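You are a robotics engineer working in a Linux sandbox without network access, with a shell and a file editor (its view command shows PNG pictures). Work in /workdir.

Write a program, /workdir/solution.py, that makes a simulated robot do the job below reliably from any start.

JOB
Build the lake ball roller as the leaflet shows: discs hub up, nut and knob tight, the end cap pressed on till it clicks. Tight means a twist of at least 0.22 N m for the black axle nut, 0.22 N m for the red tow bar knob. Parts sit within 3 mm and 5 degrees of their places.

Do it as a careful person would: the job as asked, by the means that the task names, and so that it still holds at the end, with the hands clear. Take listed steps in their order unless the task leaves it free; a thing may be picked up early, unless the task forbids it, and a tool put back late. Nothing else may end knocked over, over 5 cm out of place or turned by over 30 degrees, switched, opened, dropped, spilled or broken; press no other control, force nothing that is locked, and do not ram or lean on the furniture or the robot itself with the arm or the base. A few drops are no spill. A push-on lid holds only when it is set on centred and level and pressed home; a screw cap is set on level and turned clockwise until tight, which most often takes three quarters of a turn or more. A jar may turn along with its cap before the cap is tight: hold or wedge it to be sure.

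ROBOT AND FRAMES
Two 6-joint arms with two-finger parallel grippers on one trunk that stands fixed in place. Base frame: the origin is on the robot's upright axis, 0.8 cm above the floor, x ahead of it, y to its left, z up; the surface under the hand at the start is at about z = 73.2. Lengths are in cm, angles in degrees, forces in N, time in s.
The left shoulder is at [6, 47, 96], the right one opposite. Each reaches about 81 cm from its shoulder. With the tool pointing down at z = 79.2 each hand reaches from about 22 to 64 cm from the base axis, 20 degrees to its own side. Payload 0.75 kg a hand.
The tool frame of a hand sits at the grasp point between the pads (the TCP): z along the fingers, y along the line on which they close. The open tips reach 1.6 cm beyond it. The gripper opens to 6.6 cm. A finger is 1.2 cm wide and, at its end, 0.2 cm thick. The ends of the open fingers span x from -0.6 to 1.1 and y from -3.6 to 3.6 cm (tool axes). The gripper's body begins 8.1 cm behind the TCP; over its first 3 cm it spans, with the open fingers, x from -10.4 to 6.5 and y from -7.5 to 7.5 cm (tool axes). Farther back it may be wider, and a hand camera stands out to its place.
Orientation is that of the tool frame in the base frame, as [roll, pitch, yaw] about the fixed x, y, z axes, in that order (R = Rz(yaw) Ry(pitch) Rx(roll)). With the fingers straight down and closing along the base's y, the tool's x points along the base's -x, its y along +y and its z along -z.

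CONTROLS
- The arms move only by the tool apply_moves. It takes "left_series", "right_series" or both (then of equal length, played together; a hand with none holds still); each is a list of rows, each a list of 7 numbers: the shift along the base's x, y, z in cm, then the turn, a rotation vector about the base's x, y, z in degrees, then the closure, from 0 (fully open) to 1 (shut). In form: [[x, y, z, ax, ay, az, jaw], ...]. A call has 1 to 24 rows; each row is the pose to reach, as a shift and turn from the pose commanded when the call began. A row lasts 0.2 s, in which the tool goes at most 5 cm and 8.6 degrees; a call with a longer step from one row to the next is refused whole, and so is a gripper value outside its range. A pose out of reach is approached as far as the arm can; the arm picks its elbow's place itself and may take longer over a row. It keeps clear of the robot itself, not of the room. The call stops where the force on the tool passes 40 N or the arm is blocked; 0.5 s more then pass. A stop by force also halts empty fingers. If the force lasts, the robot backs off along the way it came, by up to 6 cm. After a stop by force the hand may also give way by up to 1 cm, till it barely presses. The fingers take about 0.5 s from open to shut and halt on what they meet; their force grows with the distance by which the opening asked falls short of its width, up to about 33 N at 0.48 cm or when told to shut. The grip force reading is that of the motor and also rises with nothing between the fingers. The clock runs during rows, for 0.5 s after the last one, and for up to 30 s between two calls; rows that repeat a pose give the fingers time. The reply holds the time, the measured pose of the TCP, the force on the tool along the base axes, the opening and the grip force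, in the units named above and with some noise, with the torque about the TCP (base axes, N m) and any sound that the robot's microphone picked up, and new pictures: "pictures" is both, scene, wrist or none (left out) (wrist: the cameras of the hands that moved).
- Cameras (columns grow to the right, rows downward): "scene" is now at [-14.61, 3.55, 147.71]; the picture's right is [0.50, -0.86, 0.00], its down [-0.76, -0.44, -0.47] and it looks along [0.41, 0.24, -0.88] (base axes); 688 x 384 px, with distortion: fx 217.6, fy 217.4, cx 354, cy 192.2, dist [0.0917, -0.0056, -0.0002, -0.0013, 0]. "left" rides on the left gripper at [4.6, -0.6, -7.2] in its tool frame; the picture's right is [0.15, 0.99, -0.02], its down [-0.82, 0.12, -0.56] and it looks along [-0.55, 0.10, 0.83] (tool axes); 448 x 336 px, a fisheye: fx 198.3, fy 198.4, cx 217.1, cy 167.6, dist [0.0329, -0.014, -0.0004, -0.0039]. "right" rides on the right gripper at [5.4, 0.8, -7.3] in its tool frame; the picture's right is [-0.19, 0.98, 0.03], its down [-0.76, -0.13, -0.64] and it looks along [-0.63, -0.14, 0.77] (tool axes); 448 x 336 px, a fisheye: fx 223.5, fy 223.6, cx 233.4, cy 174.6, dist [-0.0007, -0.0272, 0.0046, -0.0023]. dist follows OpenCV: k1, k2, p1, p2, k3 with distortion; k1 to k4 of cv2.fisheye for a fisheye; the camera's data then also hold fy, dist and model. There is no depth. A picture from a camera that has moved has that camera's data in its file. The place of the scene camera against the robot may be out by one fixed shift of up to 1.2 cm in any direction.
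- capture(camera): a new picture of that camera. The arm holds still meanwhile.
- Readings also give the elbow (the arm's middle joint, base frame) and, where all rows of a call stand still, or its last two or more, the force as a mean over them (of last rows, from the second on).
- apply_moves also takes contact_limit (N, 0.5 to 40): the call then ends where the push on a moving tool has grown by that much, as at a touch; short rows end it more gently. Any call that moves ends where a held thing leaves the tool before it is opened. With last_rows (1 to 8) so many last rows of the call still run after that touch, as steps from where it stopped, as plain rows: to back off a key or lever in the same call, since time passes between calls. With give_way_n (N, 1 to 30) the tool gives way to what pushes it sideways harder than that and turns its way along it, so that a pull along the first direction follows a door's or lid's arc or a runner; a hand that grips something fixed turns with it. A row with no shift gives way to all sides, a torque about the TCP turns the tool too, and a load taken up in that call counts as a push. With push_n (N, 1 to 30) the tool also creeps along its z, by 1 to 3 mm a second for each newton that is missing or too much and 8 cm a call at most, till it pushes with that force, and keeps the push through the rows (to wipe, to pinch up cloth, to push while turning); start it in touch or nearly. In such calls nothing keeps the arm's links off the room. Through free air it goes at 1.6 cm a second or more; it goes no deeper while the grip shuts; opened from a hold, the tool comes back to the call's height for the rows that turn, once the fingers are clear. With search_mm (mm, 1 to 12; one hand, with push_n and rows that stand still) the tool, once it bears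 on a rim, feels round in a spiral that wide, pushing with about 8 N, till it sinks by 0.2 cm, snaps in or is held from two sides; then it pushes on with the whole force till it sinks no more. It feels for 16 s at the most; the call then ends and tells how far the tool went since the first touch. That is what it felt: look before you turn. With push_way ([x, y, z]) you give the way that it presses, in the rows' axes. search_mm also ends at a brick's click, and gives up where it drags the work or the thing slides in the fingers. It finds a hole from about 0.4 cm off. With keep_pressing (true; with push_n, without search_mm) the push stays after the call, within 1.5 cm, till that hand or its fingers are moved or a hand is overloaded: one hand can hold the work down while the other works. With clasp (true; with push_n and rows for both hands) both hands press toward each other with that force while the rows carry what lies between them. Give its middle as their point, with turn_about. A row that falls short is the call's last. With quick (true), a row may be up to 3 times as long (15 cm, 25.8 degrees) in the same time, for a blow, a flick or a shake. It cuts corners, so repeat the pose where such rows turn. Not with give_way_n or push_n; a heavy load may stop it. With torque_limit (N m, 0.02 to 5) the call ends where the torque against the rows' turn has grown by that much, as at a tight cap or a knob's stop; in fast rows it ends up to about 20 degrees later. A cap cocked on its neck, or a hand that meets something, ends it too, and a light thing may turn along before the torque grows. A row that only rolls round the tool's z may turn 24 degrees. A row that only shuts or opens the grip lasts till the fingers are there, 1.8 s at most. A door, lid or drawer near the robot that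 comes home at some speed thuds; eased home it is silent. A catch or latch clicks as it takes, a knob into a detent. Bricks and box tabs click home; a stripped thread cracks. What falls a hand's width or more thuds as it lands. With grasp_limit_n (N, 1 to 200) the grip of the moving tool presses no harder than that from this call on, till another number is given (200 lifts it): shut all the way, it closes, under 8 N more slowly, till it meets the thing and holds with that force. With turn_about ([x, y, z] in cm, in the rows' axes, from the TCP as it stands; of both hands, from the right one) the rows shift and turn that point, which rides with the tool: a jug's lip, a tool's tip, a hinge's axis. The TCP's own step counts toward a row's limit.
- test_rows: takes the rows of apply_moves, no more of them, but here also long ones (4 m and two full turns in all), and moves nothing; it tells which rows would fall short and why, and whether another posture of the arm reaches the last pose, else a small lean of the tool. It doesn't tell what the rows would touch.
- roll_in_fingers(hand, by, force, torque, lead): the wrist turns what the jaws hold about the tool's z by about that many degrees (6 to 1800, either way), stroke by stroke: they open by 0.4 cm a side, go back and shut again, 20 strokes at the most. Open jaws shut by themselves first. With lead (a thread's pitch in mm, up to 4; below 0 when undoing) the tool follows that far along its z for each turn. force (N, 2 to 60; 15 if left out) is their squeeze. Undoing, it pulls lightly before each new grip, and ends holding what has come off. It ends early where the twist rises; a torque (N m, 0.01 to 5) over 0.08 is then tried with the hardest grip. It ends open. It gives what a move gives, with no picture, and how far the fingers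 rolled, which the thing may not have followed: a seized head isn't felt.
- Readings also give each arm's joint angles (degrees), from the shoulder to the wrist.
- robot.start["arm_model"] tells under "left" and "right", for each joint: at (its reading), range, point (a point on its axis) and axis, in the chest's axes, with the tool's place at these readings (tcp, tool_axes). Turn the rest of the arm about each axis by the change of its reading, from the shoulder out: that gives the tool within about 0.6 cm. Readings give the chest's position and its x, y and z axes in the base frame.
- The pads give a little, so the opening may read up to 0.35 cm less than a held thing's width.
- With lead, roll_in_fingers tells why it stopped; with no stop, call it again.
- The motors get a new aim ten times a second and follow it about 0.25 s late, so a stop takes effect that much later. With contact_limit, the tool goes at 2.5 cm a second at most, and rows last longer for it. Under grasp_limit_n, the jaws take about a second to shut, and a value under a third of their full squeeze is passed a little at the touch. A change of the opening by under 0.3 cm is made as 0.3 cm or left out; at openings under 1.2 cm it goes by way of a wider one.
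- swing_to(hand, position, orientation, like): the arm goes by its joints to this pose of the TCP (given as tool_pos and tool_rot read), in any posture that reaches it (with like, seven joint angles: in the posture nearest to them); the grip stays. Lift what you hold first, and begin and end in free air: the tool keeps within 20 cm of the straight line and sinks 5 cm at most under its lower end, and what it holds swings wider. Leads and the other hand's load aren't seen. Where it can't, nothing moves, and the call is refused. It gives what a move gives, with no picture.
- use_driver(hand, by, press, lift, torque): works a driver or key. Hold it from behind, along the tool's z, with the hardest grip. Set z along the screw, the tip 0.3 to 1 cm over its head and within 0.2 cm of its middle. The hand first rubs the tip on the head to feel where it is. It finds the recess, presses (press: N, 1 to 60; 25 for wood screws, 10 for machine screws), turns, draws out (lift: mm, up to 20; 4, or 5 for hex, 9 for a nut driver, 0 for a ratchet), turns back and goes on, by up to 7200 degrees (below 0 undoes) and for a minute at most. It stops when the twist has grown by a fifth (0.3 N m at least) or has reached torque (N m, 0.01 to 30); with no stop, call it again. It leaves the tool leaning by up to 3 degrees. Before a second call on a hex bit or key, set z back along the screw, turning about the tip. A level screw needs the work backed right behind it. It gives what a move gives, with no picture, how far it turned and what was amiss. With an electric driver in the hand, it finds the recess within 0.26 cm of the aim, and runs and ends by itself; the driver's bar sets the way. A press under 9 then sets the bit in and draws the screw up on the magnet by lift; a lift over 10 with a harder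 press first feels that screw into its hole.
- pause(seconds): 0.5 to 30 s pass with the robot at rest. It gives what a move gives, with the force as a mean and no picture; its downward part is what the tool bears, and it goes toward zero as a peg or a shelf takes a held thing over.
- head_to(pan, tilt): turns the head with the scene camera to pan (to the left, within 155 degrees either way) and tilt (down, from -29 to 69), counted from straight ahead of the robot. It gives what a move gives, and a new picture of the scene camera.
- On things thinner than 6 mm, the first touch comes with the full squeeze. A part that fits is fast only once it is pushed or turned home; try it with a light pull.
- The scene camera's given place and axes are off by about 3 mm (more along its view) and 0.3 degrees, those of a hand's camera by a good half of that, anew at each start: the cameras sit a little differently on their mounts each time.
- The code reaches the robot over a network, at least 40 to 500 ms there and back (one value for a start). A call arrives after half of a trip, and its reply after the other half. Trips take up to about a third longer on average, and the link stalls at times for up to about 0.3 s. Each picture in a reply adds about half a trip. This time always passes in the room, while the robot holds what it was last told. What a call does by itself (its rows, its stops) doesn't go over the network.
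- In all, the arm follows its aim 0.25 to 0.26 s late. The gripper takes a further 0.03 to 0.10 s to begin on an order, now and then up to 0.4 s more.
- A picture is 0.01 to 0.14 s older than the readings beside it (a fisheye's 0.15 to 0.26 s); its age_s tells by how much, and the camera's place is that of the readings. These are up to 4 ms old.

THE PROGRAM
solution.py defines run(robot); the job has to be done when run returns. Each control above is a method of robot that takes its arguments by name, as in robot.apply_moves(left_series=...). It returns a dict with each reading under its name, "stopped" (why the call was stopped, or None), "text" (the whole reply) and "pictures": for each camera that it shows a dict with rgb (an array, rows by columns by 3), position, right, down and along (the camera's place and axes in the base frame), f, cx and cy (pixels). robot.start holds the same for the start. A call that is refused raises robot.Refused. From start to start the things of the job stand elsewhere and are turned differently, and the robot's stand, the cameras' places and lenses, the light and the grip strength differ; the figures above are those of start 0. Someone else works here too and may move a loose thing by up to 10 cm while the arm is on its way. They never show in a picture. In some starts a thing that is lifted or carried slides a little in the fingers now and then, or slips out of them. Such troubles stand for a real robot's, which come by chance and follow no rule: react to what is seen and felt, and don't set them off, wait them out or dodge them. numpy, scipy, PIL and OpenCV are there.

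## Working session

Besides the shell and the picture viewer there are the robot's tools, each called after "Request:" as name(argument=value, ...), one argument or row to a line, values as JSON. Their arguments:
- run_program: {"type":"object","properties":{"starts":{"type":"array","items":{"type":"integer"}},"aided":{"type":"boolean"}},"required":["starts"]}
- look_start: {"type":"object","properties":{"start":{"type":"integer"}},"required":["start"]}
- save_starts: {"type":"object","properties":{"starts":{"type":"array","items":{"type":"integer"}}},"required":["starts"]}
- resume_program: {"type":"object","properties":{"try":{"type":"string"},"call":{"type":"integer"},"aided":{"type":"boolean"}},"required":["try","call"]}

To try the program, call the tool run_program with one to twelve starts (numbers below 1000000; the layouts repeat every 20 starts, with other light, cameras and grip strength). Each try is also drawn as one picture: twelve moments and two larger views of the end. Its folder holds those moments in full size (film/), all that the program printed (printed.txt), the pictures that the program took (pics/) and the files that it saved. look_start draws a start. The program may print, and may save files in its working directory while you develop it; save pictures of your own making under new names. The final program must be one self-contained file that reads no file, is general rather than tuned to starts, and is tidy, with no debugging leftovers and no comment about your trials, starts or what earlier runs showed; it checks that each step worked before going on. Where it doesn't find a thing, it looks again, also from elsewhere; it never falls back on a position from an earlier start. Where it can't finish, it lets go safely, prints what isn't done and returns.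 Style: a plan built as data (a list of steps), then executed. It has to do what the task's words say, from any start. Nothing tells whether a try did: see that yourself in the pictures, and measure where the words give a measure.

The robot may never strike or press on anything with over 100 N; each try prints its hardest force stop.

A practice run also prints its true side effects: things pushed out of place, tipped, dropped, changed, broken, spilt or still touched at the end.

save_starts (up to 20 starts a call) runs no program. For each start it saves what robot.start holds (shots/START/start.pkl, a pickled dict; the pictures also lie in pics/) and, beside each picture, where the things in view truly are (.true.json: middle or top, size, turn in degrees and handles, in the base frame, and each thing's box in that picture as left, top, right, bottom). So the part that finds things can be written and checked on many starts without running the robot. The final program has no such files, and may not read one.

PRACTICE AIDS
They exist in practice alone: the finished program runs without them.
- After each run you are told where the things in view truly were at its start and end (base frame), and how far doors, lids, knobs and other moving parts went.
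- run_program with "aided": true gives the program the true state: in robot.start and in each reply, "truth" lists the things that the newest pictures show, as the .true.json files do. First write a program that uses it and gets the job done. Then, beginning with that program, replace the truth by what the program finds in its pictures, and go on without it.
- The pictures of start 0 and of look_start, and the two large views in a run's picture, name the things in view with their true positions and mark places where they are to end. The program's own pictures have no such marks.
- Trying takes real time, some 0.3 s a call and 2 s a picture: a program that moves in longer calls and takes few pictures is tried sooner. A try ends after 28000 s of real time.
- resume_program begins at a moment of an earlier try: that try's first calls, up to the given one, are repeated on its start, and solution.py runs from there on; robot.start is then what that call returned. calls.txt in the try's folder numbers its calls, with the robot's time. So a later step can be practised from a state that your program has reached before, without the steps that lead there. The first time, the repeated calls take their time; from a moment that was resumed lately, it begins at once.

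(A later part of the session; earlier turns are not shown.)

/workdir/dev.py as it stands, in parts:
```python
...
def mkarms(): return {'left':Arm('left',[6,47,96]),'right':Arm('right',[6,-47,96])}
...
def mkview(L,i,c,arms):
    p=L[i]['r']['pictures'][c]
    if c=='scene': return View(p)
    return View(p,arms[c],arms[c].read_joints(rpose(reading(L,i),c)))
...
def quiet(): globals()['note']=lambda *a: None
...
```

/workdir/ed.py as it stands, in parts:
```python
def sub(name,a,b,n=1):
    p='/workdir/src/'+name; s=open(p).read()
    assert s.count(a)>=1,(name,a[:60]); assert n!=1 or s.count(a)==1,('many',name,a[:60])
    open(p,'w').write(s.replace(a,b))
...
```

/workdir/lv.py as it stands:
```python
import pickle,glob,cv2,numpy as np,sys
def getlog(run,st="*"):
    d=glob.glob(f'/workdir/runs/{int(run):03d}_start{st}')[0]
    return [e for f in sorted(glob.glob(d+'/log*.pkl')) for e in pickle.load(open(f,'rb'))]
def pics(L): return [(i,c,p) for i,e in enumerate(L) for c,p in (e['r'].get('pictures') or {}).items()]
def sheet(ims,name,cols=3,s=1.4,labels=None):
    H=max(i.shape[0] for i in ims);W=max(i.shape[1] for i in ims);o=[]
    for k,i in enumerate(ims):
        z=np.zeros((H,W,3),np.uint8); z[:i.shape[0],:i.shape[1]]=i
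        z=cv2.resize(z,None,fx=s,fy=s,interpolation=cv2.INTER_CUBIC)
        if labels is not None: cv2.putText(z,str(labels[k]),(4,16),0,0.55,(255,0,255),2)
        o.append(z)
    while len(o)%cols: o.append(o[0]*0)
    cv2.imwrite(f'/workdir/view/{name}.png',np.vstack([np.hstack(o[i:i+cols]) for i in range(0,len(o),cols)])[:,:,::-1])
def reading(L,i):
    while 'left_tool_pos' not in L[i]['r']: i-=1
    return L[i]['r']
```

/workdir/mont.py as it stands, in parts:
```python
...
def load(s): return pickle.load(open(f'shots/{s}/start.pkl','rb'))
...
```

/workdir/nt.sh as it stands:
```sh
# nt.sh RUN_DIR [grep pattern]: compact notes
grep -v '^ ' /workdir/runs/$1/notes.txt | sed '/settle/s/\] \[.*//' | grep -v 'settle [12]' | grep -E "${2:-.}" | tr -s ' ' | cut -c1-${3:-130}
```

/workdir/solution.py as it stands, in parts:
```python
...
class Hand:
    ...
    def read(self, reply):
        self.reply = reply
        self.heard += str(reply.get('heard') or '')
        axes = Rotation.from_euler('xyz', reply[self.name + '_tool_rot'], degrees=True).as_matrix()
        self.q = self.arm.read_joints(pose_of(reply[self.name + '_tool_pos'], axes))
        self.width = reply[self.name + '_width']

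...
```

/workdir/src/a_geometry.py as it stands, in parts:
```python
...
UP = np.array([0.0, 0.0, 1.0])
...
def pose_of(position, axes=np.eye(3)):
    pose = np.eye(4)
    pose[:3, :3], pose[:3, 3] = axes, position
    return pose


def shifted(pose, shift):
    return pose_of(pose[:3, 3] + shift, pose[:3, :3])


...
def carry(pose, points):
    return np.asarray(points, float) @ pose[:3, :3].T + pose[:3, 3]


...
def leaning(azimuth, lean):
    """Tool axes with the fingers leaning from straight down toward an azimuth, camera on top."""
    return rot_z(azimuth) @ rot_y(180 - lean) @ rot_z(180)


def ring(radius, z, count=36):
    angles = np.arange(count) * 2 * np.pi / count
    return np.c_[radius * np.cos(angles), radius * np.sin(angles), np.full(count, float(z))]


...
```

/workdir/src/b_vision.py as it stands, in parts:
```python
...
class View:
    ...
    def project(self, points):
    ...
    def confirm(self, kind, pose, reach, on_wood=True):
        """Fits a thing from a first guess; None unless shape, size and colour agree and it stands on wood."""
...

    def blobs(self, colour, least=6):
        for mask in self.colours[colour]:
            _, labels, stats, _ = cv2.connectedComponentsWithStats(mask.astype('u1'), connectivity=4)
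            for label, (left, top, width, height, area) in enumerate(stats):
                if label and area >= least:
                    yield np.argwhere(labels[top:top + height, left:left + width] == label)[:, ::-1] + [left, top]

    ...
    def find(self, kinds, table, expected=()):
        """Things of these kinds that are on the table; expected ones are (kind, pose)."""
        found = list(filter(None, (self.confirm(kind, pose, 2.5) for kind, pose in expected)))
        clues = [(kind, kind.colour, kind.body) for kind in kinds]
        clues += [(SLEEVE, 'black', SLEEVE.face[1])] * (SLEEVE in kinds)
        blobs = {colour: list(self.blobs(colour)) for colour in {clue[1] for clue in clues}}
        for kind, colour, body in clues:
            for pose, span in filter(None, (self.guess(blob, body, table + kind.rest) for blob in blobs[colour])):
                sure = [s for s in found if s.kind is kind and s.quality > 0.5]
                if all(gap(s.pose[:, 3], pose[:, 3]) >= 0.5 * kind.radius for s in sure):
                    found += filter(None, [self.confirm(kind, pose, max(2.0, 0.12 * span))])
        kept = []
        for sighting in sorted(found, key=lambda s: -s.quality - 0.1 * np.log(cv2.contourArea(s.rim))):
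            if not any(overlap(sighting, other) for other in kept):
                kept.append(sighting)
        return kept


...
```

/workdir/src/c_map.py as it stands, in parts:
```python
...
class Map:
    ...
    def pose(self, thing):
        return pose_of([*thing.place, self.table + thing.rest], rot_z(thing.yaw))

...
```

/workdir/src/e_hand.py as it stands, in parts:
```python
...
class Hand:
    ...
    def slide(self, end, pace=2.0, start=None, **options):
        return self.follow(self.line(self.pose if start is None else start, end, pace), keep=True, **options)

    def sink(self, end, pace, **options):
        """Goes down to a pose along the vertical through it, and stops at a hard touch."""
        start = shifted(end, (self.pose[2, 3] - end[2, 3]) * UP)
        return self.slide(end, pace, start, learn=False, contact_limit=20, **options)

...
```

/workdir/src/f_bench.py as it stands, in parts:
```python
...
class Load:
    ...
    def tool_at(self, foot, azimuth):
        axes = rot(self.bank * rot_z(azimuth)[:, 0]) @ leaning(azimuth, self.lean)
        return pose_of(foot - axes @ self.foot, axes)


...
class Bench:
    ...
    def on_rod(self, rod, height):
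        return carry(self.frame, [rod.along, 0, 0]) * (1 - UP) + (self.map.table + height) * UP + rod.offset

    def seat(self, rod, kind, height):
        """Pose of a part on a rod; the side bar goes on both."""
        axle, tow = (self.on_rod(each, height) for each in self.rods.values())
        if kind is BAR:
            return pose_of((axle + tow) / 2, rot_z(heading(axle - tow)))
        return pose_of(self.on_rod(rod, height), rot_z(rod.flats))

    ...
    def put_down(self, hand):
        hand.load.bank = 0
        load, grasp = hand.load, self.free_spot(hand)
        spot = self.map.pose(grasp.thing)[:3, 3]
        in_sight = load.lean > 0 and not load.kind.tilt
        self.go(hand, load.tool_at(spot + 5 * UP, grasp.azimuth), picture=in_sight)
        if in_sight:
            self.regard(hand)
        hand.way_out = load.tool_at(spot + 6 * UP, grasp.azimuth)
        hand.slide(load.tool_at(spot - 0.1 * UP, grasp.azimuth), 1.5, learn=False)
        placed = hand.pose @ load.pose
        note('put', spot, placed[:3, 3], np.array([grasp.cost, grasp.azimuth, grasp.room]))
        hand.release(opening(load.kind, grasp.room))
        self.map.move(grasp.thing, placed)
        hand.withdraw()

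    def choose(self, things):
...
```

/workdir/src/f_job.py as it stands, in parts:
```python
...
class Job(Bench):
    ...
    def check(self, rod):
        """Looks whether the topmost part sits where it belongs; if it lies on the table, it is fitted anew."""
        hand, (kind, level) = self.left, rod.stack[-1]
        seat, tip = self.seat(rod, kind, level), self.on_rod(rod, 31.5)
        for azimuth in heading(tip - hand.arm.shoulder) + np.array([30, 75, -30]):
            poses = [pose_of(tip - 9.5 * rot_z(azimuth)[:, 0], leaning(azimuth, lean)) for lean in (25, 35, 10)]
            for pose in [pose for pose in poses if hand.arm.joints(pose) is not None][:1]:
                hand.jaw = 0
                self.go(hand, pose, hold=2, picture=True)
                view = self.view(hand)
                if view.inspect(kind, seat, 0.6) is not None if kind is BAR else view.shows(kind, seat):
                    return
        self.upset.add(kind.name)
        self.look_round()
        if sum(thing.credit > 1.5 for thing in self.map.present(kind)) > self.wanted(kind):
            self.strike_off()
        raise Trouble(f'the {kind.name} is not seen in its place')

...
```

View /workdir/view/a.png

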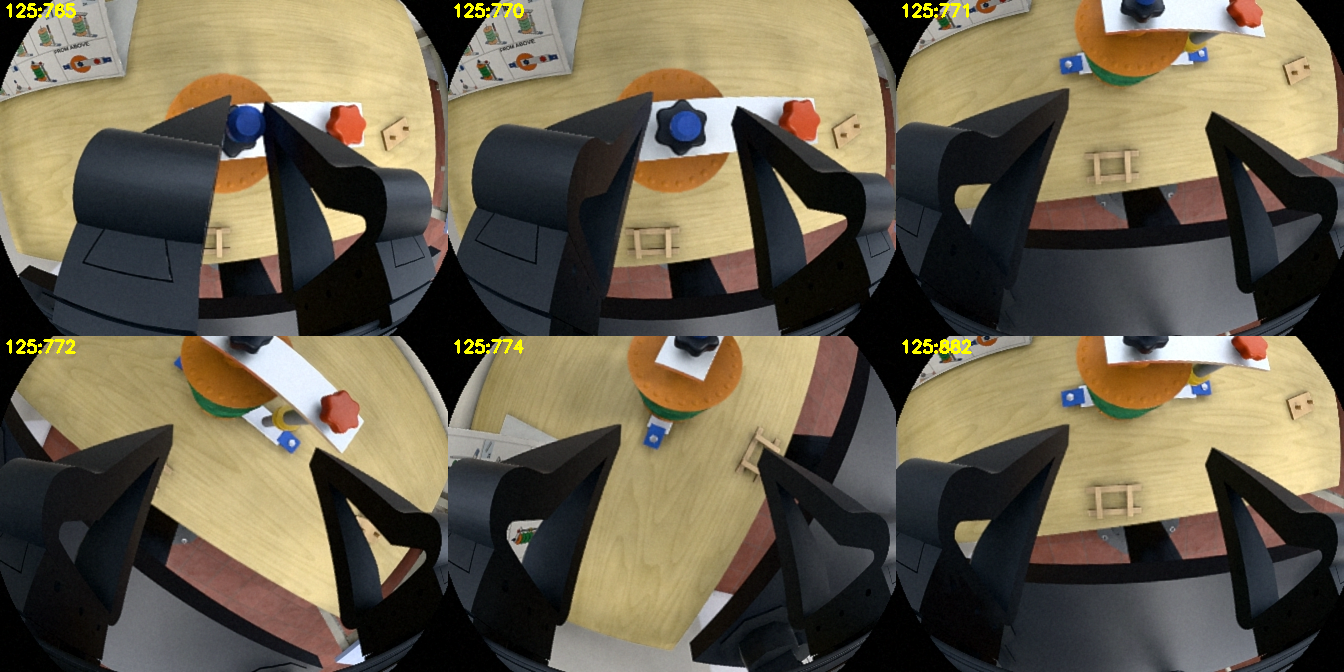

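```bash
cd /workdir && cat > tmp_a.py <<'EOF'
from dev import *
import dev,glob
dev.quiet()
# camera mounts over many starts; row of the part's far rim for several stand-offs
arms=mkarms(); views=[]
for d in sorted(glob.glob('runs/0[23]*_start*')):
    try: L=pickle.load(open(d+'/log00.pkl','rb'))
    except Exception as e: continue
    if 'left' not in (L[0]['r'].get('pictures') or {}): continue
    v=mkview(L,0,'left',arms); v.rgb=None; v.name=d; views.append(v)
pickle.dump([(v.name,v.mount,v.focal,v.centre,v.dist) for v in views],open('/tmp/mounts.pkl','wb'))
print(len(views))
for name,top,r in (('cap',27.05,0.8),('nut',26.0,1.75),('bar',23.3,7.6),('bush',22.5,1.4),('disc',20,5.5),('disc',16,5.5),('low',2,1.4)):
    out=[]
    for off in (9.5,8,6.5,5,3.5):
        rows=[]
        for v in views:
            for lean in (25,):
                v.pose=pose_of([-off,0,31.5],leaning(0,lean))@v.mount
                rows.append(v.project(ring(r,top))[:,1])
        rows=np.array(rows); out.append(f'{off}: {rows.min():.0f}..{rows.max():.0f}')
    print(name,out)
print(v.pose[:3,3])
EOF
OMP_NUM_THREADS=1 python3 tmp_a.py
```

```text
81
cap ['9.5: -28..55', '8: -10..73', '6.5: 10..93', '5: 31..113', '3.5: 54..135']
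nut ['9.5: -31..72', '8: -15..90', '6.5: 4..109', '5: 23..128', '3.5: 44..148']
bar ['9.5: -65..148', '8: -54..164', '6.5: -42..181', '5: -28..199', '3.5: -14..216']
bush ['9.5: -5..82', '8: 9..97', '6.5: 25..112', '5: 41..128', '3.5: 59..144']
disc ['9.5: -29..127', '8: -17..141', '6.5: -4..155', '5: 9..169', '3.5: 22..183']
disc ['9.5: -10..131', '8: 0..142', '6.5: 11..154', '5: 22..166', '3.5: 34..177']
low ['9.5: 48..116', '8: 56..123', '6.5: 64..131', '5: 72..138', '3.5: 81..146']
[-2.26  1.56 40.15]
```

```bash
cd /workdir && cat > tmp_b.py <<'EOF'
from ed import *
sub('src/b_vision.py','''        found = list(filter(None, (self.confirm(kind, pose, 2.5) for kind, pose in expected)))
''','''        found = list(filter(None, (self.recognise(kind, pose) for kind, pose in expected)))
''')
sub('src/b_vision.py','''    def blobs(self, colour, least=6):
''','''    def recognise(self, kind, pose):
        """Finds a known thing again. A fallen one looks upright from some sides, so lying as before counts for it."""
        sighting = self.confirm(kind, pose, 2.5)
        if sighting and not kind.ends_alike and kind.tilt and sighting.pose[:, 0] @ pose[:, 0] > 0.96:
            sighting.quality += 0.1
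        return sighting

    def blobs(self, colour, least=6):
''')
sub('src/f_bench.py','''        hand.slide(load.tool_at(spot - 0.1 * UP, grasp.azimuth), 1.5, learn=False)
        placed = hand.pose @ load.pose
''','''        hand.slide(load.tool_at(spot - 0.1 * UP, grasp.azimuth), 1.5, learn=False)
        for _ in range(3):
            above = carry(hand.pose, load.foot)[2] - spot[2]
            if above > 0.1:
                hand.sink(shifted(hand.pose, -min(above + 0.05, 0.4) * UP), 0.4)
        placed = hand.pose @ load.pose
''')
sub('src/f_job.py','''        seat, tip = self.seat(rod, kind, level), self.on_rod(rod, 31.5)
''','''        seat, tip = self.seat(rod, kind, level), self.on_rod(rod, 31.5)
        back = np.interp(level + kind.height, [14, 27], [9.5, 5])
''')
sub('src/f_job.py','tip - 9.5 * rot_z','tip - back * rot_z')
EOF
python3 tmp_b.py; cat ed.py; grep -n "back \* rot_z" src/f_job.py | awk '{print length($0)}'; sh build.sh; df -h /workdir | tail -1; du -sh runs
```

```text
def sub(name,a,b,n=1):
    p='/workdir/src/'+name; s=open(p).read()
    assert s.count(a)>=1,(name,a[:60]); assert n!=1 or s.count(a)==1,('many',name,a[:60])
    open(p,'w').write(s.replace(a,b))
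def between(name,a,b,new):
    p='/workdir/src/'+name; s=open(p).read(); i=s.index(a); j=s.index(b,i+1)
    open(p,'w').write(s[:i]+new+s[j:])
/dev/vda        252G   11G   71G  13% /
8.6G	runsTraceback (most recent call last):
  File "/workdir/tmp_b.py", line 2, in <module>
    sub('src/b_vision.py','''        found = list(filter(None, (self.confirm(kind, pose, 2.5) for kind, pose in expected)))
    ~~~^^^^^^^^^^^^^^^^^^^^^^^^^^^^^^^^^^^^^^^^^^^^^^^^^^^^^^^^^^^^^^^^^^^^^^^^^^^^^^^^^^^^^^^^^^^^^^^^^^^^^^^^^^^^^^^^^^^^
    ''','''        found = list(filter(None, (self.recognise(kind, pose) for kind, pose in expected)))
    ^^^^^^^^^^^^^^^^^^^^^^^^^^^^^^^^^^^^^^^^^^^^^^^^^^^^^^^^^^^^^^^^^^^^^^^^^^^^^^^^^^^^^^^^^^^^^^^^^^
    ''')
    ^^^^
  File "/workdir/ed.py", line 2, in sub
    p='/workdir/src/'+name; s=open(p).read()
                              ~~~~^^^
FileNotFoundError: [Errno 2] No such file or directory: '/workdir/src/src/b_vision.py'
```

```bash
cd /workdir && sed -i "s#sub('src/#sub('#" tmp_b.py && python3 tmp_b.py; grep -n "back \* rot_z" src/f_job.py | awk '{print length($0)}'; sh build.sh; python3 -c "import ast;ast.parse(open('solution.py').read())"; cat build.sh final.sh
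```

```text
117
cat /workdir/src/[a-g]_*.py /workdir/logwrap.py > /workdir/solution.py
cat /workdir/src/[a-g]_*.py | grep -vE '^\s*note\(|# DEV$' | sed 's/plan\[index:-1\]\[:2\]/plan[index:-1]/' > /workdir/solution.py
```

Request:
run_program(
  starts=[125,126,127,128,129,130,131,132,133,134,135,136],
  aided=true,
)

```text
start 125: the program ran to its end; ended at 2410 s after 771 calls; force stops 0; side effects: none; picture: runs/034_start125/film.png
truly, at the start (base frame, cm): white bush middle [37.5, 19.5, 74.0], turned -57.0 degrees; orange disc middle [68.9, -16.0, 74.2], turned -96.0 degrees; black spacer middle [27.0, 30.1, 74.7], turned -64.0 degrees; green disc middle [37.5, 28.3, 74.2], turned -83.0 degrees; black spacer middle [30.5, -9.6, 74.7], turned -123.0 degrees; green disc middle [46.1, 45.5, 74.2], turned 65.0 degrees; black spacer middle [46.2, -30.5, 74.7], turned -90.0 degrees; green disc middle [32.5, 46.0, 74.2], turned 112.0 degrees; black spacer middle [45.4, -5.2, 74.7], turned 28.0 degrees; orange disc middle [57.9, 19.9, 74.2], turned -171.0 degrees; white bush middle [63.1, 3.8, 74.0], turned 2.0 degrees; grey sleeve middle [50.9, -30.6, 79.2], turned -55.0 degrees; yellow rope bobbin middle [42.3, -8.7, 74.6], turned 32.0 degrees; grey sleeve middle [54.2, -34.3, 79.2], turned -139.0 degrees; side bar middle [29.2, 14.2, 75.4], turned -88.0 degrees; black axle nut middle [34.2, -37.8, 74.4], turned 95.0 degrees
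truly, at the end (base frame, cm): orange disc middle [48.9, 12.7, 93.5], turned -81.0 degrees; black spacer middle [49.0, 12.6, 91.4], turned 22.0 degrees; green disc middle [48.9, 12.7, 80.5], turned 177.0 degrees; green disc middle [48.9, 12.7, 84.9], turned -23.0 degrees; green disc middle [49.0, 12.7, 89.2], turned 0.0 degrees; black spacer middle [48.9, 12.6, 87.0], turned 146.0 degrees; orange disc middle [48.9, 12.7, 76.2], turned 149.0 degrees; grey sleeve middle [50.0, 3.5, 79.0], turned -2.0 degrees; yellow rope bobbin middle [50.0, 3.5, 85.0], turned 89.0 degrees; grey sleeve middle [50.1, 3.6, 91.0], turned -7.0 degrees; side bar middle [49.5, 8.1, 96.3], turned 97.0 degrees; black axle nut middle [48.9, 12.7, 97.7], turned -144.0 degrees; red tow bar knob middle [50.0, 3.5, 97.7], turned 10.0 degrees; blue end cap middle [48.9, 12.7, 99.8], turned -84.0 degrees
The roller is built.

start 126: the program ran to its end; ended at 1781 s after 597 calls; force stops 1, the hardest at 40 N; side effects: none; picture: runs/034_start126/film.png
truly, at the start (base frame, cm): white bush middle [31.7, -3.6, 75.3], turned 70.0 degrees; orange disc middle [46.4, 64.1, 75.5], turned -36.0 degrees; black spacer middle [38.4, 22.6, 76.0], turned 130.0 degrees; green disc middle [29.8, 44.2, 75.5], turned 100.0 degrees; black spacer middle [30.0, -12.6, 76.0], turned 119.0 degrees; green disc middle [55.3, 15.8, 75.5], turned -154.0 degrees; black spacer middle [23.4, 17.3, 76.0], turned 0.0 degrees; green disc middle [24.5, 69.1, 75.5], turned -9.0 degrees; black spacer middle [59.0, -5.5, 76.0], turned -155.0 degrees; orange disc middle [54.7, 30.7, 75.5], turned -7.0 degrees; white bush middle [38.1, 11.9, 75.3], turned 177.0 degrees; grey sleeve middle [46.9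, -2.3, 80.5], turned 12.0 degrees; yellow rope bobbin middle [31.8, 2.3, 75.9], turned 56.0 degrees; grey sleeve middle [44.7, -9.7, 80.5], turned -144.0 degrees; side bar middle [30.3, 27.7, 76.7], turned 89.0 degrees; black axle nut middle [30.9, -18.6, 75.7], turned 110.0 degrees
truly, at the end (base frame, cm): orange disc middle [41.9, 32.5, 77.5], turned -107.0 degrees; green disc middle [41.8, 32.5, 81.9], turned -67.0 degrees; green disc middle [41.9, 32.6, 86.2], turned -167.0 degrees; green disc middle [41.8, 32.6, 90.5], turned -160.0 degrees; orange disc middle [41.8, 32.5, 94.8], turned 150.0 degrees; grey sleeve middle [42.6, 23.3, 80.3], turned 76.0 degrees; yellow rope bobbin middle [42.6, 23.4, 86.3], turned -67.0 degrees; grey sleeve middle [42.6, 23.3, 92.3], turned -52.0 degrees; side bar middle [42.2, 27.9, 97.6], turned -85.0 degrees; black axle nut middle [41.8, 32.5, 99.0], turned -60.0 degrees; red tow bar knob middle [42.6, 23.4, 99.0], turned 159.0 degrees; blue end cap middle [41.8, 32.5, 101.1], turned 17.0 degrees
thread orange disc (axle): the orange disc slipped out of the fingers
The roller is built.

start 127: the program ran to its end; ended at 1653 s after 549 calls; force stops 0; side effects: none; picture: runs/034_start127/film.png
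truly, at the start (base frame, cm): white bush middle [29.8, 7.5, 75.1], turned 20.0 degrees; orange disc middle [55.0, 74.3, 75.4], turned -85.0 degrees; black spacer middle [65.7, -6.8, 75.9], turned 68.0 degrees; green disc middle [51.7, 57.3, 75.4], turned -173.0 degrees; black spacer middle [37.1, -1.3, 75.9], turned -2.0 degrees; green disc middle [52.9, 14.1, 75.4], turned 21.0 degrees; black spacer middle [25.5, 17.4, 75.9], turned 103.0 degrees; green disc middle [37.0, 78.8, 75.4], turned -92.0 degrees; black spacer middle [55.8, 28.9, 75.9], turned 85.0 degrees; orange disc middle [36.5, 58.1, 75.4], turned 3.0 degrees; white bush middle [36.9, -6.8, 75.1], turned -100.0 degrees; grey sleeve middle [44.6, -0.1, 80.3], turned 13.0 degrees; yellow rope bobbin middle [33.5, 21.7, 75.7], turned 95.0 degrees; grey sleeve middle [45.8, -5.8, 80.3], turned 171.0 degrees; side bar middle [30.4, 38.6, 76.5], turned -147.0 degrees; black axle nut middle [27.2, -14.3, 75.6], turned -145.0 degrees
truly, at the end (base frame, cm): orange disc middle [48.0, 38.8, 94.7], turned -141.0 degrees; green disc middle [47.9, 38.7, 90.3], turned 37.0 degrees; green disc middle [48.0, 38.8, 86.0], turned -24.0 degrees; green disc middle [47.9, 38.7, 81.7], turned -175.0 degrees; orange disc middle [47.9, 38.7, 77.4], turned 173.0 degrees; white bush middle [47.9, 38.8, 96.1], turned -45.0 degrees; grey sleeve middle [47.3, 29.5, 80.1], turned 79.0 degrees; yellow rope bobbin middle [47.3, 29.6, 86.1], turned 79.0 degrees; grey sleeve middle [47.3, 29.6, 92.1], turned -108.0 degrees; side bar middle [47.7, 34.1, 97.4], turned -93.0 degrees; black axle nut middle [47.9, 38.7, 98.9], turned 10.0 degrees; red tow bar knob middle [47.3, 29.6, 98.9], turned 52.0 degrees; blue end cap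 middle [47.9, 38.7, 100.9], turned 129.0 degrees; bar rest middle [29.2, 39.3, 75.3], turned -112.0 degrees
The roller is built.

start 128: the program ran to its end; ended at 2173 s after 641 calls; force stops 1, the hardest at 40 N; side effects: none; picture: runs/034_start128/film.png
truly, at the start (base frame, cm): white bush middle [33.8, 3.3, 73.9], turned -75.0 degrees; orange disc middle [41.1, 61.4, 74.1], turned -37.0 degrees; black spacer middle [45.8, -10.9, 74.6], turned 14.0 degrees; green disc middle [54.9, 27.2, 74.1], turned -152.0 degrees; black spacer middle [35.9, 12.5, 74.6], turned 136.0 degrees; green disc middle [56.3, -8.7, 74.1], turned -172.0 degrees; black spacer middle [24.7, -10.8, 74.6], turned 90.0 degrees; green disc middle [25.1, 54.5, 74.1], turned 6.0 degrees; black spacer middle [37.7, -0.8, 74.6], turned -160.0 degrees; orange disc middle [27.4, 42.2, 74.1], turned -71.0 degrees; white bush middle [52.1, -23.1, 73.9], turned -146.0 degrees; grey sleeve middle [42.2, -16.1, 79.1], turned 128.0 degrees; yellow rope bobbin middle [47.4, -24.6, 74.5], turned -149.0 degrees; grey sleeve middle [41.0, -19.8, 79.1], turned 2.0 degrees; side bar middle [27.3, 20.8, 75.3], turned 145.0 degrees; black axle nut middle [36.1, 22.2, 74.3], turned -89.0 degrees
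truly, at the end (base frame, cm): orange disc middle [43.1, 24.8, 93.4], turned -127.0 degrees; green disc middle [43.1, 24.8, 84.7], turned -134.0 degrees; green disc middle [43.1, 24.8, 89.1], turned 114.0 degrees; green disc middle [43.1, 24.7, 80.4], turned -126.0 degrees; orange disc middle [43.2, 24.8, 76.1], turned 174.0 degrees; grey sleeve middle [43.5, 15.7, 78.9], turned -121.0 degrees; yellow rope bobbin middle [43.5, 15.6, 84.8], turned 16.0 degrees; grey sleeve middle [43.5, 15.5, 90.8], turned 116.0 degrees; side bar middle [43.4, 20.1, 96.2], turned -87.0 degrees; black axle nut middle [43.2, 24.8, 97.6], turned -126.0 degrees; red tow bar knob middle [43.6, 15.6, 97.6], turned 90.0 degrees; blue end cap middle [43.2, 24.8, 99.7], turned -63.0 degrees
The roller is built.

start 129: the program ran to its end; ended at 1995 s after 586 calls; force stops 0; side effects: none; picture: runs/034_start129/film.png
truly, at the start (base frame, cm): white bush middle [55.5, 19.1, 74.0], turned -59.0 degrees; orange disc middle [50.1, 67.3, 74.2], turned 94.0 degrees; black spacer middle [25.8, 9.0, 74.7], turned -96.0 degrees; green disc middle [62.1, 28.4, 74.2], turned -79.0 degrees; black spacer middle [30.0, -19.8, 74.7], turned 153.0 degrees; green disc middle [55.6, 5.9, 74.2], turned 58.0 degrees; black spacer middle [24.3, -16.9, 74.7], turned 54.0 degrees; green disc middle [47.5, 52.9, 74.2], turned 166.0 degrees; black spacer middle [60.2, -18.4, 74.7], turned 84.0 degrees; orange disc middle [34.4, 52.7, 74.2], turned -78.0 degrees; white bush middle [39.5, 34.4, 74.0], turned 74.0 degrees; grey sleeve middle [32.4, -4.4, 79.2], turned -64.0 degrees; yellow rope bobbin middle [38.2, 12.0, 74.6], turned -152.0 degrees; grey sleeve middle [30.7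, -10.5, 79.2], turned 66.0 degrees; side bar middle [28.6, 34.9, 75.4], turned -87.0 degrees; black axle nut middle [30.3, 17.2, 74.4], turned 20.0 degrees
truly, at the end (base frame, cm): orange disc middle [46.5, 30.4, 93.5], turned 8.0 degrees; green disc middle [46.4, 30.5, 89.2], turned 4.0 degrees; black spacer middle [46.3, 30.5, 82.7], turned -161.0 degrees; green disc middle [46.4, 30.4, 84.9], turned 74.0 degrees; green disc middle [46.4, 30.5, 80.5], turned 63.0 degrees; orange disc middle [46.4, 30.5, 76.2], turned -161.0 degrees; grey sleeve middle [46.0, 21.2, 79.0], turned 100.0 degrees; yellow rope bobbin middle [46.0, 21.2, 85.0], turned -145.0 degrees; grey sleeve middle [46.0, 21.2, 91.0], turned -153.0 degrees; side bar middle [46.2, 25.7, 96.3], turned 88.0 degrees; black axle nut middle [46.4, 30.4, 97.7], turned -65.0 degrees; red tow bar knob middle [46.1, 21.2, 97.7], turned 100.0 degrees; blue end cap middle [46.4, 30.4, 99.8], turned -17.0 degrees
thread green disc (axle): the green disc slipped out of the fingers
The roller is built.

start 130: the program ran to its end; ended at 2295 s after 719 calls; force stops 0; side effects: none; picture: runs/034_start130/film.png
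truly, at the start (base frame, cm): white bush middle [23.9, -4.8, 74.6], turned -1.0 degrees; orange disc middle [48.8, -4.9, 74.8], turned 110.0 degrees; black spacer middle [31.8, 18.4, 75.3], turned 40.0 degrees; green disc middle [56.1, 14.4, 74.8], turned 91.0 degrees; black spacer middle [54.7, -22.3, 75.3], turned 147.0 degrees; green disc middle [42.9, 37.3, 74.8], turned 13.0 degrees; black spacer middle [40.3, -1.8, 75.3], turned 172.0 degrees; green disc middle [30.7, 65.9, 74.8], turned 131.0 degrees; black spacer middle [66.5, -15.8, 75.3], turned 77.0 degrees; orange disc middle [24.1, 30.6, 74.8], turned -170.0 degrees; white bush middle [30.6, -0.8, 74.6], turned 20.0 degrees; grey sleeve middle [42.2, -20.4, 79.8], turned -144.0 degrees; yellow rope bobbin middle [24.6, -25.3, 75.2], turned 8.0 degrees; grey sleeve middle [44.1, -23.0, 79.8], turned -23.0 degrees; side bar middle [25.1, 12.3, 76.0], turned -93.0 degrees; black axle nut middle [50.5, -15.2, 75.0], turned -120.0 degrees
truly, at the end (base frame, cm): orange disc middle [42.3, 18.3, 94.2], turned 128.0 degrees; green disc middle [42.2, 18.3, 85.5], turned -65.0 degrees; black spacer middle [42.2, 18.3, 87.7], turned -46.0 degrees; green disc middle [42.2, 18.3, 81.2], turned -41.0 degrees; green disc middle [42.3, 18.3, 89.8], turned 19.0 degrees; orange disc middle [42.3, 18.3, 76.8], turned -4.0 degrees; grey sleeve middle [43.1, 9.1, 91.6], turned -35.0 degrees; yellow rope bobbin middle [43.1, 9.1, 85.6], turned 68.0 degrees; grey sleeve middle [43.1, 9.1, 79.6], turned 100.0 degrees; side bar middle [42.7, 13.6, 96.9], turned 95.0 degrees; black axle nut middle [42.2, 18.3, 98.3], turned -79.0 degrees; red tow bar knob middle [43.1, 9.1, 98.3], turned -43.0 degrees; blue end cap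 middle [42.2, 18.3, 100.4], turned 141.0 degrees
The roller is built.

start 131: the program ran to its end; ended at 1903 s after 600 calls; force stops 0; side effects: none; picture: runs/034_start131/film.png
truly, at the start (base frame, cm): white bush middle [39.2, -16.4, 74.3], turned -103.0 degrees; orange disc middle [58.3, 73.5, 74.5], turned -82.0 degrees; black spacer middle [44.3, -8.8, 75.0], turned 81.0 degrees; green disc middle [30.3, 43.5, 74.5], turned -105.0 degrees; black spacer middle [56.8, 3.8, 75.0], turned 155.0 degrees; green disc middle [61.5, 25.4, 74.5], turned -96.0 degrees; black spacer middle [36.8, 9.1, 75.0], turned -121.0 degrees; green disc middle [53.8, 47.4, 74.5], turned -121.0 degrees; black spacer middle [38.7, 19.4, 75.0], turned 26.0 degrees; orange disc middle [37.2, 60.9, 74.5], turned -66.0 degrees; white bush middle [37.0, 33.7, 74.3], turned -94.0 degrees; grey sleeve middle [34.6, -3.9, 79.5], turned 77.0 degrees; yellow rope bobbin middle [51.3, -22.2, 74.9], turned 166.0 degrees; grey sleeve middle [36.3, -9.2, 79.5], turned -131.0 degrees; side bar middle [31.2, 21.1, 75.7], turned 53.0 degrees; black axle nut middle [24.9, 25.6, 74.7], turned 145.0 degrees
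truly, at the end (base frame, cm): orange disc middle [47.1, 30.2, 93.8], turned -55.0 degrees; green disc middle [47.0, 30.1, 80.8], turned 77.0 degrees; green disc middle [47.0, 30.1, 89.5], turned 0.0 degrees; black spacer middle [46.9, 30.1, 83.0], turned -167.0 degrees; green disc middle [47.0, 30.2, 85.2], turned -57.0 degrees; orange disc middle [47.0, 30.2, 76.5], turned -150.0 degrees; grey sleeve middle [47.0, 21.0, 79.3], turned -155.0 degrees; yellow rope bobbin middle [47.0, 20.9, 85.3], turned 82.0 degrees; grey sleeve middle [47.0, 21.0, 91.3], turned -59.0 degrees; side bar middle [47.0, 25.6, 96.6], turned -90.0 degrees; black axle nut middle [47.0, 30.1, 98.0], turned 0.0 degrees; red tow bar knob middle [47.0, 20.9, 98.0], turned 159.0 degrees; blue end cap middle [47.0, 30.1, 100.1], turned -39.0 degrees
thread green disc (axle): the green disc slipped out of the fingers
The roller is built.

start 132: the program did not end by itself; ended at 1312 s after 335 calls; force stops 0; side effects: lr cheek is still touched; picture: runs/034_start132/film.png
truly, at the start (base frame, cm): white bush middle [42.1, -5.4, 73.7], turned 145.0 degrees; orange disc middle [28.8, 41.3, 73.9], turned 123.0 degrees; black spacer middle [30.6, 4.1, 74.4], turned 109.0 degrees; green disc middle [55.5, 9.8, 73.9], turned -118.0 degrees; black spacer middle [48.8, -20.0, 74.4], turned 144.0 degrees; green disc middle [39.9, 59.6, 73.9], turned -136.0 degrees; black spacer middle [52.1, -9.5, 74.4], turned 116.0 degrees; green disc middle [25.5, 55.3, 73.9], turned -60.0 degrees; black spacer middle [28.2, -18.5, 74.4], turned 166.0 degrees; orange disc middle [52.7, 44.1, 73.9], turned -154.0 degrees; white bush middle [26.5, -4.4, 73.7], turned 73.0 degrees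; grey sleeve middle [33.8, -7.0, 78.9], turned -169.0 degrees; yellow rope bobbin middle [38.0, 18.9, 74.3], turned -175.0 degrees; grey sleeve middle [36.8, -10.9, 78.9], turned 4.0 degrees; side bar middle [31.4, 15.4, 75.1], turned 89.0 degrees; black axle nut middle [36.7, -19.8, 74.1], turned -170.0 degrees
truly, at the end (base frame, cm): orange disc middle [44.1, 24.0, 75.9], turned 19.0 degrees; green disc middle [44.0, 24.0, 88.9], turned -133.0 degrees; black spacer middle [44.0, 24.0, 82.4], turned 72.0 degrees; green disc middle [44.0, 24.0, 80.3], turned 144.0 degrees; green disc middle [44.0, 23.9, 84.6], turned 171.0 degrees; black spacer middle [41.3, -1.7, 74.4], turned 133.0 degrees; orange disc middle [52.7, 44.1, 73.9], turned -154.0 degrees; white bush middle [26.5, -4.4, 73.7], turned 73.0 degrees; grey sleeve middle [33.8, -7.0, 78.9], turned -169.0 degrees; yellow rope bobbin middle [38.0, 18.9, 74.3], turned -175.0 degrees; grey sleeve middle [36.8, -10.9, 78.9], turned 4.0 degrees; side bar middle [35.3, 57.3, 78.5], turned -130.0 degrees; black axle nut middle [36.7, -19.8, 74.1], turned -170.0 degrees; red tow bar knob middle [41.2, -31.6, 74.1], turned -105.0 degrees; blue end cap middle [52.0, 28.2, 73.9], turned 42.0 degrees; leaflet middle [71.4, 46.4, 86.4], turned -84.0 degrees
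thread black spacer (axle): no black spacer is found
thread black spacer (axle): no black spacer is found
thread black spacer (axle): no black spacer is found
thread black spacer (axle): no black spacer is found

start 133: the program ran to its end; ended at 1905 s after 599 calls; force stops 0; side effects: none; picture: runs/034_start133/film.png
truly, at the start (base frame, cm): white bush middle [54.1, -2.3, 75.0], turned 59.0 degrees; orange disc middle [27.8, 53.3, 75.3], turned 51.0 degrees; black spacer middle [62.3, -1.8, 75.7], turned 21.0 degrees; green disc middle [26.8, 74.5, 75.3], turned -42.0 degrees; black spacer middle [53.0, -17.3, 75.7], turned -81.0 degrees; green disc middle [42.3, 52.5, 75.3], turned -86.0 degrees; black spacer middle [35.7, 1.6, 75.7], turned 115.0 degrees; green disc middle [43.1, 72.7, 75.3], turned 23.0 degrees; black spacer middle [27.5, -2.6, 75.7], turned 4.0 degrees; orange disc middle [53.5, 7.2, 75.3], turned -123.0 degrees; white bush middle [48.7, -0.9, 75.0], turned 14.0 degrees; grey sleeve middle [42.3, -8.8, 80.2], turned 130.0 degrees; yellow rope bobbin middle [29.1, 13.1, 75.6], turned 115.0 degrees; grey sleeve middle [44.9, -14.3, 80.2], turned 175.0 degrees; side bar middle [30.7, 28.3, 76.4], turned 89.0 degrees; black axle nut middle [36.1, 23.4, 75.5], turned 28.0 degrees
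truly, at the end (base frame, cm): orange disc middle [43.7, 34.5, 77.2], turned -62.0 degrees; green disc middle [43.7, 34.5, 85.9], turned 171.0 degrees; green disc middle [43.7, 34.5, 90.2], turned 49.0 degrees; green disc middle [43.7, 34.5, 81.6], turned -82.0 degrees; orange disc middle [43.7, 34.5, 94.6], turned -114.0 degrees; grey sleeve middle [44.0, 25.3, 80.0], turned -147.0 degrees; yellow rope bobbin middle [44.1, 25.4, 86.0], turned 79.0 degrees; grey sleeve middle [44.0, 25.2, 92.0], turned -88.0 degrees; side bar middle [44.0, 29.8, 97.3], turned -87.0 degrees; black axle nut middle [43.7, 34.5, 98.8], turned -13.0 degrees; red tow bar knob middle [44.1, 25.3, 98.8], turned 158.0 degrees; blue end cap middle [43.7, 34.5, 100.8], turned -128.0 degrees
The roller is built.

start 134: the program ran to its end; ended at 1789 s after 607 calls; force stops 0; side effects: none; picture: runs/034_start134/film.png
truly, at the start (base frame, cm): white bush middle [39.3, 10.7, 75.6], turned -109.0 degrees; orange disc middle [35.9, 68.7, 75.8], turned -85.0 degrees; black spacer middle [51.7, 28.3, 76.3], turned -90.0 degrees; green disc middle [29.6, 50.5, 75.8], turned 75.0 degrees; black spacer middle [32.4, -0.8, 76.3], turned 160.0 degrees; green disc middle [46.5, 48.5, 75.8], turned 141.0 degrees; black spacer middle [28.3, -21.3, 76.3], turned -25.0 degrees; green disc middle [50.3, 62.8, 75.8], turned -162.0 degrees; black spacer middle [25.7, 0.3, 76.3], turned -54.0 degrees; orange disc middle [54.7, -0.3, 75.8], turned -78.0 degrees; white bush middle [25.7, 6.9, 75.6], turned -10.0 degrees; grey sleeve middle [43.2, -9.2, 80.8], turned -6.0 degrees; yellow rope bobbin middle [35.6, 19.3, 76.2], turned 94.0 degrees; grey sleeve middle [44.5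, -15.0, 80.8], turned -29.0 degrees; side bar middle [27.7, 32.1, 77.0], turned -85.0 degrees; black axle nut middle [52.9, 15.8, 76.0], turned -155.0 degrees
truly, at the end (base frame, cm): orange disc middle [45.0, 31.9, 77.8], turned 154.0 degrees; green disc middle [45.0, 31.8, 82.1], turned -26.0 degrees; black spacer middle [45.0, 31.9, 80.0], turned -52.0 degrees; green disc middle [45.0, 31.9, 90.8], turned -77.0 degrees; green disc middle [45.0, 31.8, 86.5], turned 100.0 degrees; orange disc middle [44.9, 31.8, 95.1], turned -45.0 degrees; grey sleeve middle [44.9, 22.7, 80.6], turned 78.0 degrees; yellow rope bobbin middle [44.8, 22.5, 86.6], turned 101.0 degrees; grey sleeve middle [44.9, 22.7, 92.6], turned 68.0 degrees; side bar middle [44.9, 27.1, 97.9], turned 89.0 degrees; black axle nut middle [45.0, 31.8, 99.3], turned -120.0 degrees; red tow bar knob middle [44.8, 22.6, 99.3], turned 40.0 degrees; blue end cap middle [45.0, 31.8, 101.4], turned -9.0 degrees
The roller is built.

start 135: the program ran to its end; ended at 1599 s after 539 calls; force stops 0; side effects: none; picture: runs/034_start135/film.png
truly, at the start (base frame, cm): white bush middle [41.3, 28.0, 74.8], turned 10.0 degrees; orange disc middle [31.4, 59.6, 75.0], turned 14.0 degrees; black spacer middle [33.3, 2.4, 75.5], turned 166.0 degrees; green disc middle [47.6, 77.1, 75.0], turned -94.0 degrees; black spacer middle [40.6, 16.0, 75.5], turned -24.0 degrees; green disc middle [64.8, 40.0, 75.0], turned -11.0 degrees; black spacer middle [63.1, 19.0, 75.5], turned -79.0 degrees; green disc middle [33.6, 72.6, 75.0], turned 139.0 degrees; black spacer middle [36.6, -5.7, 75.5], turned -88.0 degrees; orange disc middle [58.9, 58.3, 75.0], turned 107.0 degrees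; white bush middle [55.1, 19.8, 74.8], turned 73.0 degrees; grey sleeve middle [50.3, 3.7, 80.0], turned 25.0 degrees; yellow rope bobbin middle [56.0, -10.5, 75.4], turned 64.0 degrees; grey sleeve middle [53.2, 0.7, 80.0], turned -109.0 degrees; side bar middle [36.1, 41.9, 76.2], turned 137.0 degrees; black axle nut middle [41.3, -10.3, 75.2], turned -88.0 degrees
truly, at the end (base frame, cm): orange disc middle [50.2, 43.9, 77.0], turned -87.0 degrees; green disc middle [50.3, 44.0, 85.7], turned 121.0 degrees; green disc middle [50.3, 44.0, 90.0], turned -170.0 degrees; green disc middle [50.3, 43.9, 81.3], turned 54.0 degrees; orange disc middle [50.3, 43.9, 94.3], turned 173.0 degrees; white bush middle [50.3, 43.9, 95.8], turned 88.0 degrees; grey sleeve middle [51.3, 34.8, 79.8], turned 164.0 degrees; yellow rope bobbin middle [51.3, 34.8, 85.8], turned -84.0 degrees; grey sleeve middle [51.3, 34.7, 91.8], turned -24.0 degrees; side bar middle [50.9, 39.3, 97.1], turned 96.0 degrees; black axle nut middle [50.3, 43.9, 98.5], turned -40.0 degrees; red tow bar knob middle [51.3, 34.8, 98.5], turned -128.0 degrees; blue end cap middle [50.3, 43.9, 100.6], turned -151.0 degrees
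The roller is built.

start 136: the program ran to its end; ended at 1478 s after 419 calls; force stops 0; side effects: lr cheek on the floor; picture: runs/034_start136/film.png
truly, at the start (base frame, cm): white bush middle [32.4, -19.5, 74.9], turned -37.0 degrees; orange disc middle [58.3, 72.8, 75.2], turned -110.0 degrees; black spacer middle [59.2, 29.0, 75.7], turned 4.0 degrees; green disc middle [51.7, 54.2, 75.2], turned -120.0 degrees; black spacer middle [30.0, -8.0, 75.7], turned -98.0 degrees; green disc middle [62.1, 16.7, 75.2], turned 0.0 degrees; black spacer middle [40.2, 3.9, 75.7], turned 154.0 degrees; green disc middle [42.7, 76.2, 75.2], turned 33.0 degrees; black spacer middle [39.9, 12.5, 75.7], turned 142.0 degrees; orange disc middle [38.6, 53.2, 75.2], turned 166.0 degrees; white bush middle [46.4, 1.3, 74.9], turned 112.0 degrees; grey sleeve middle [55.3, -7.0, 80.1], turned -37.0 degrees; yellow rope bobbin middle [43.1, 18.4, 75.5], turned -57.0 degrees; grey sleeve middle [56.9, -12.8, 80.1], turned 136.0 degrees; side bar middle [41.3, 34.4, 76.3], turned 75.0 degrees; black axle nut middle [28.5, 13.1, 75.4], turned -96.0 degrees
truly, at the end (base frame, cm): white bush middle [51.6, 35.7, 96.0], turned 50.0 degrees; orange disc middle [51.6, 35.7, 94.5], turned -168.0 degrees; green disc middle [51.6, 35.8, 90.2], turned -117.0 degrees; green disc middle [51.6, 35.7, 85.8], turned -1.0 degrees; green disc middle [51.7, 35.7, 81.5], turned -119.0 degrees; black spacer middle [51.5, 35.7, 79.3], turned 141.0 degrees; orange disc middle [51.6, 35.7, 77.2], turned -36.0 degrees; grey sleeve middle [50.8, 26.5, 79.9], turned 48.0 degrees; yellow rope bobbin middle [50.8, 26.5, 85.9], turned -10.0 degrees; grey sleeve middle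 [50.9, 26.6, 91.9], turned 5.0 degrees; side bar middle [22.0, 37.9, 0.7], turned -73.0 degrees; black axle nut middle [28.5, 13.1, 75.4], turned -96.0 degrees; red tow bar knob middle [35.3, 21.3, 75.4], turned 113.0 degrees; blue end cap middle [32.6, 4.9, 75.1], turned -163.0 degrees
bridge side bar (axle): the side bar slipped out of the fingers
bridge side bar (axle): the side bar is out of reach
bridge side bar (axle): the side bar is out of reach
bridge side bar (axle): the side bar is out of reach
bridge side bar (axle): no side bar is found
bridge side bar (axle): the side bar is out of reach
Stopped because the side bar is out of reach. Not done: bridge side bar (axle); screw on black axle nut (axle)
```

```bash
cd /workdir; cat runs/034_start132/printed.txt | tail; sh nt.sh 034_start132 'pick|inspect|grip|down|TROUBLE|put|=====|STOP' 170 | cut -c1-170 | tail -90; tail -3 runs/034_start132/calls.txt
```

```text
thread black spacer (axle): no black spacer is found
thread black spacer (axle): no black spacer is found
thread black spacer (axle): no black spacer is found
thread black spacer (axle): no black spacer is found
333 1301.1 s apply_moves
334 1307.1 s apply_moves
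335 1311.8 s apply_movesgrep: /workdir/runs/034_start132/notes.txt: No such file or directory
```

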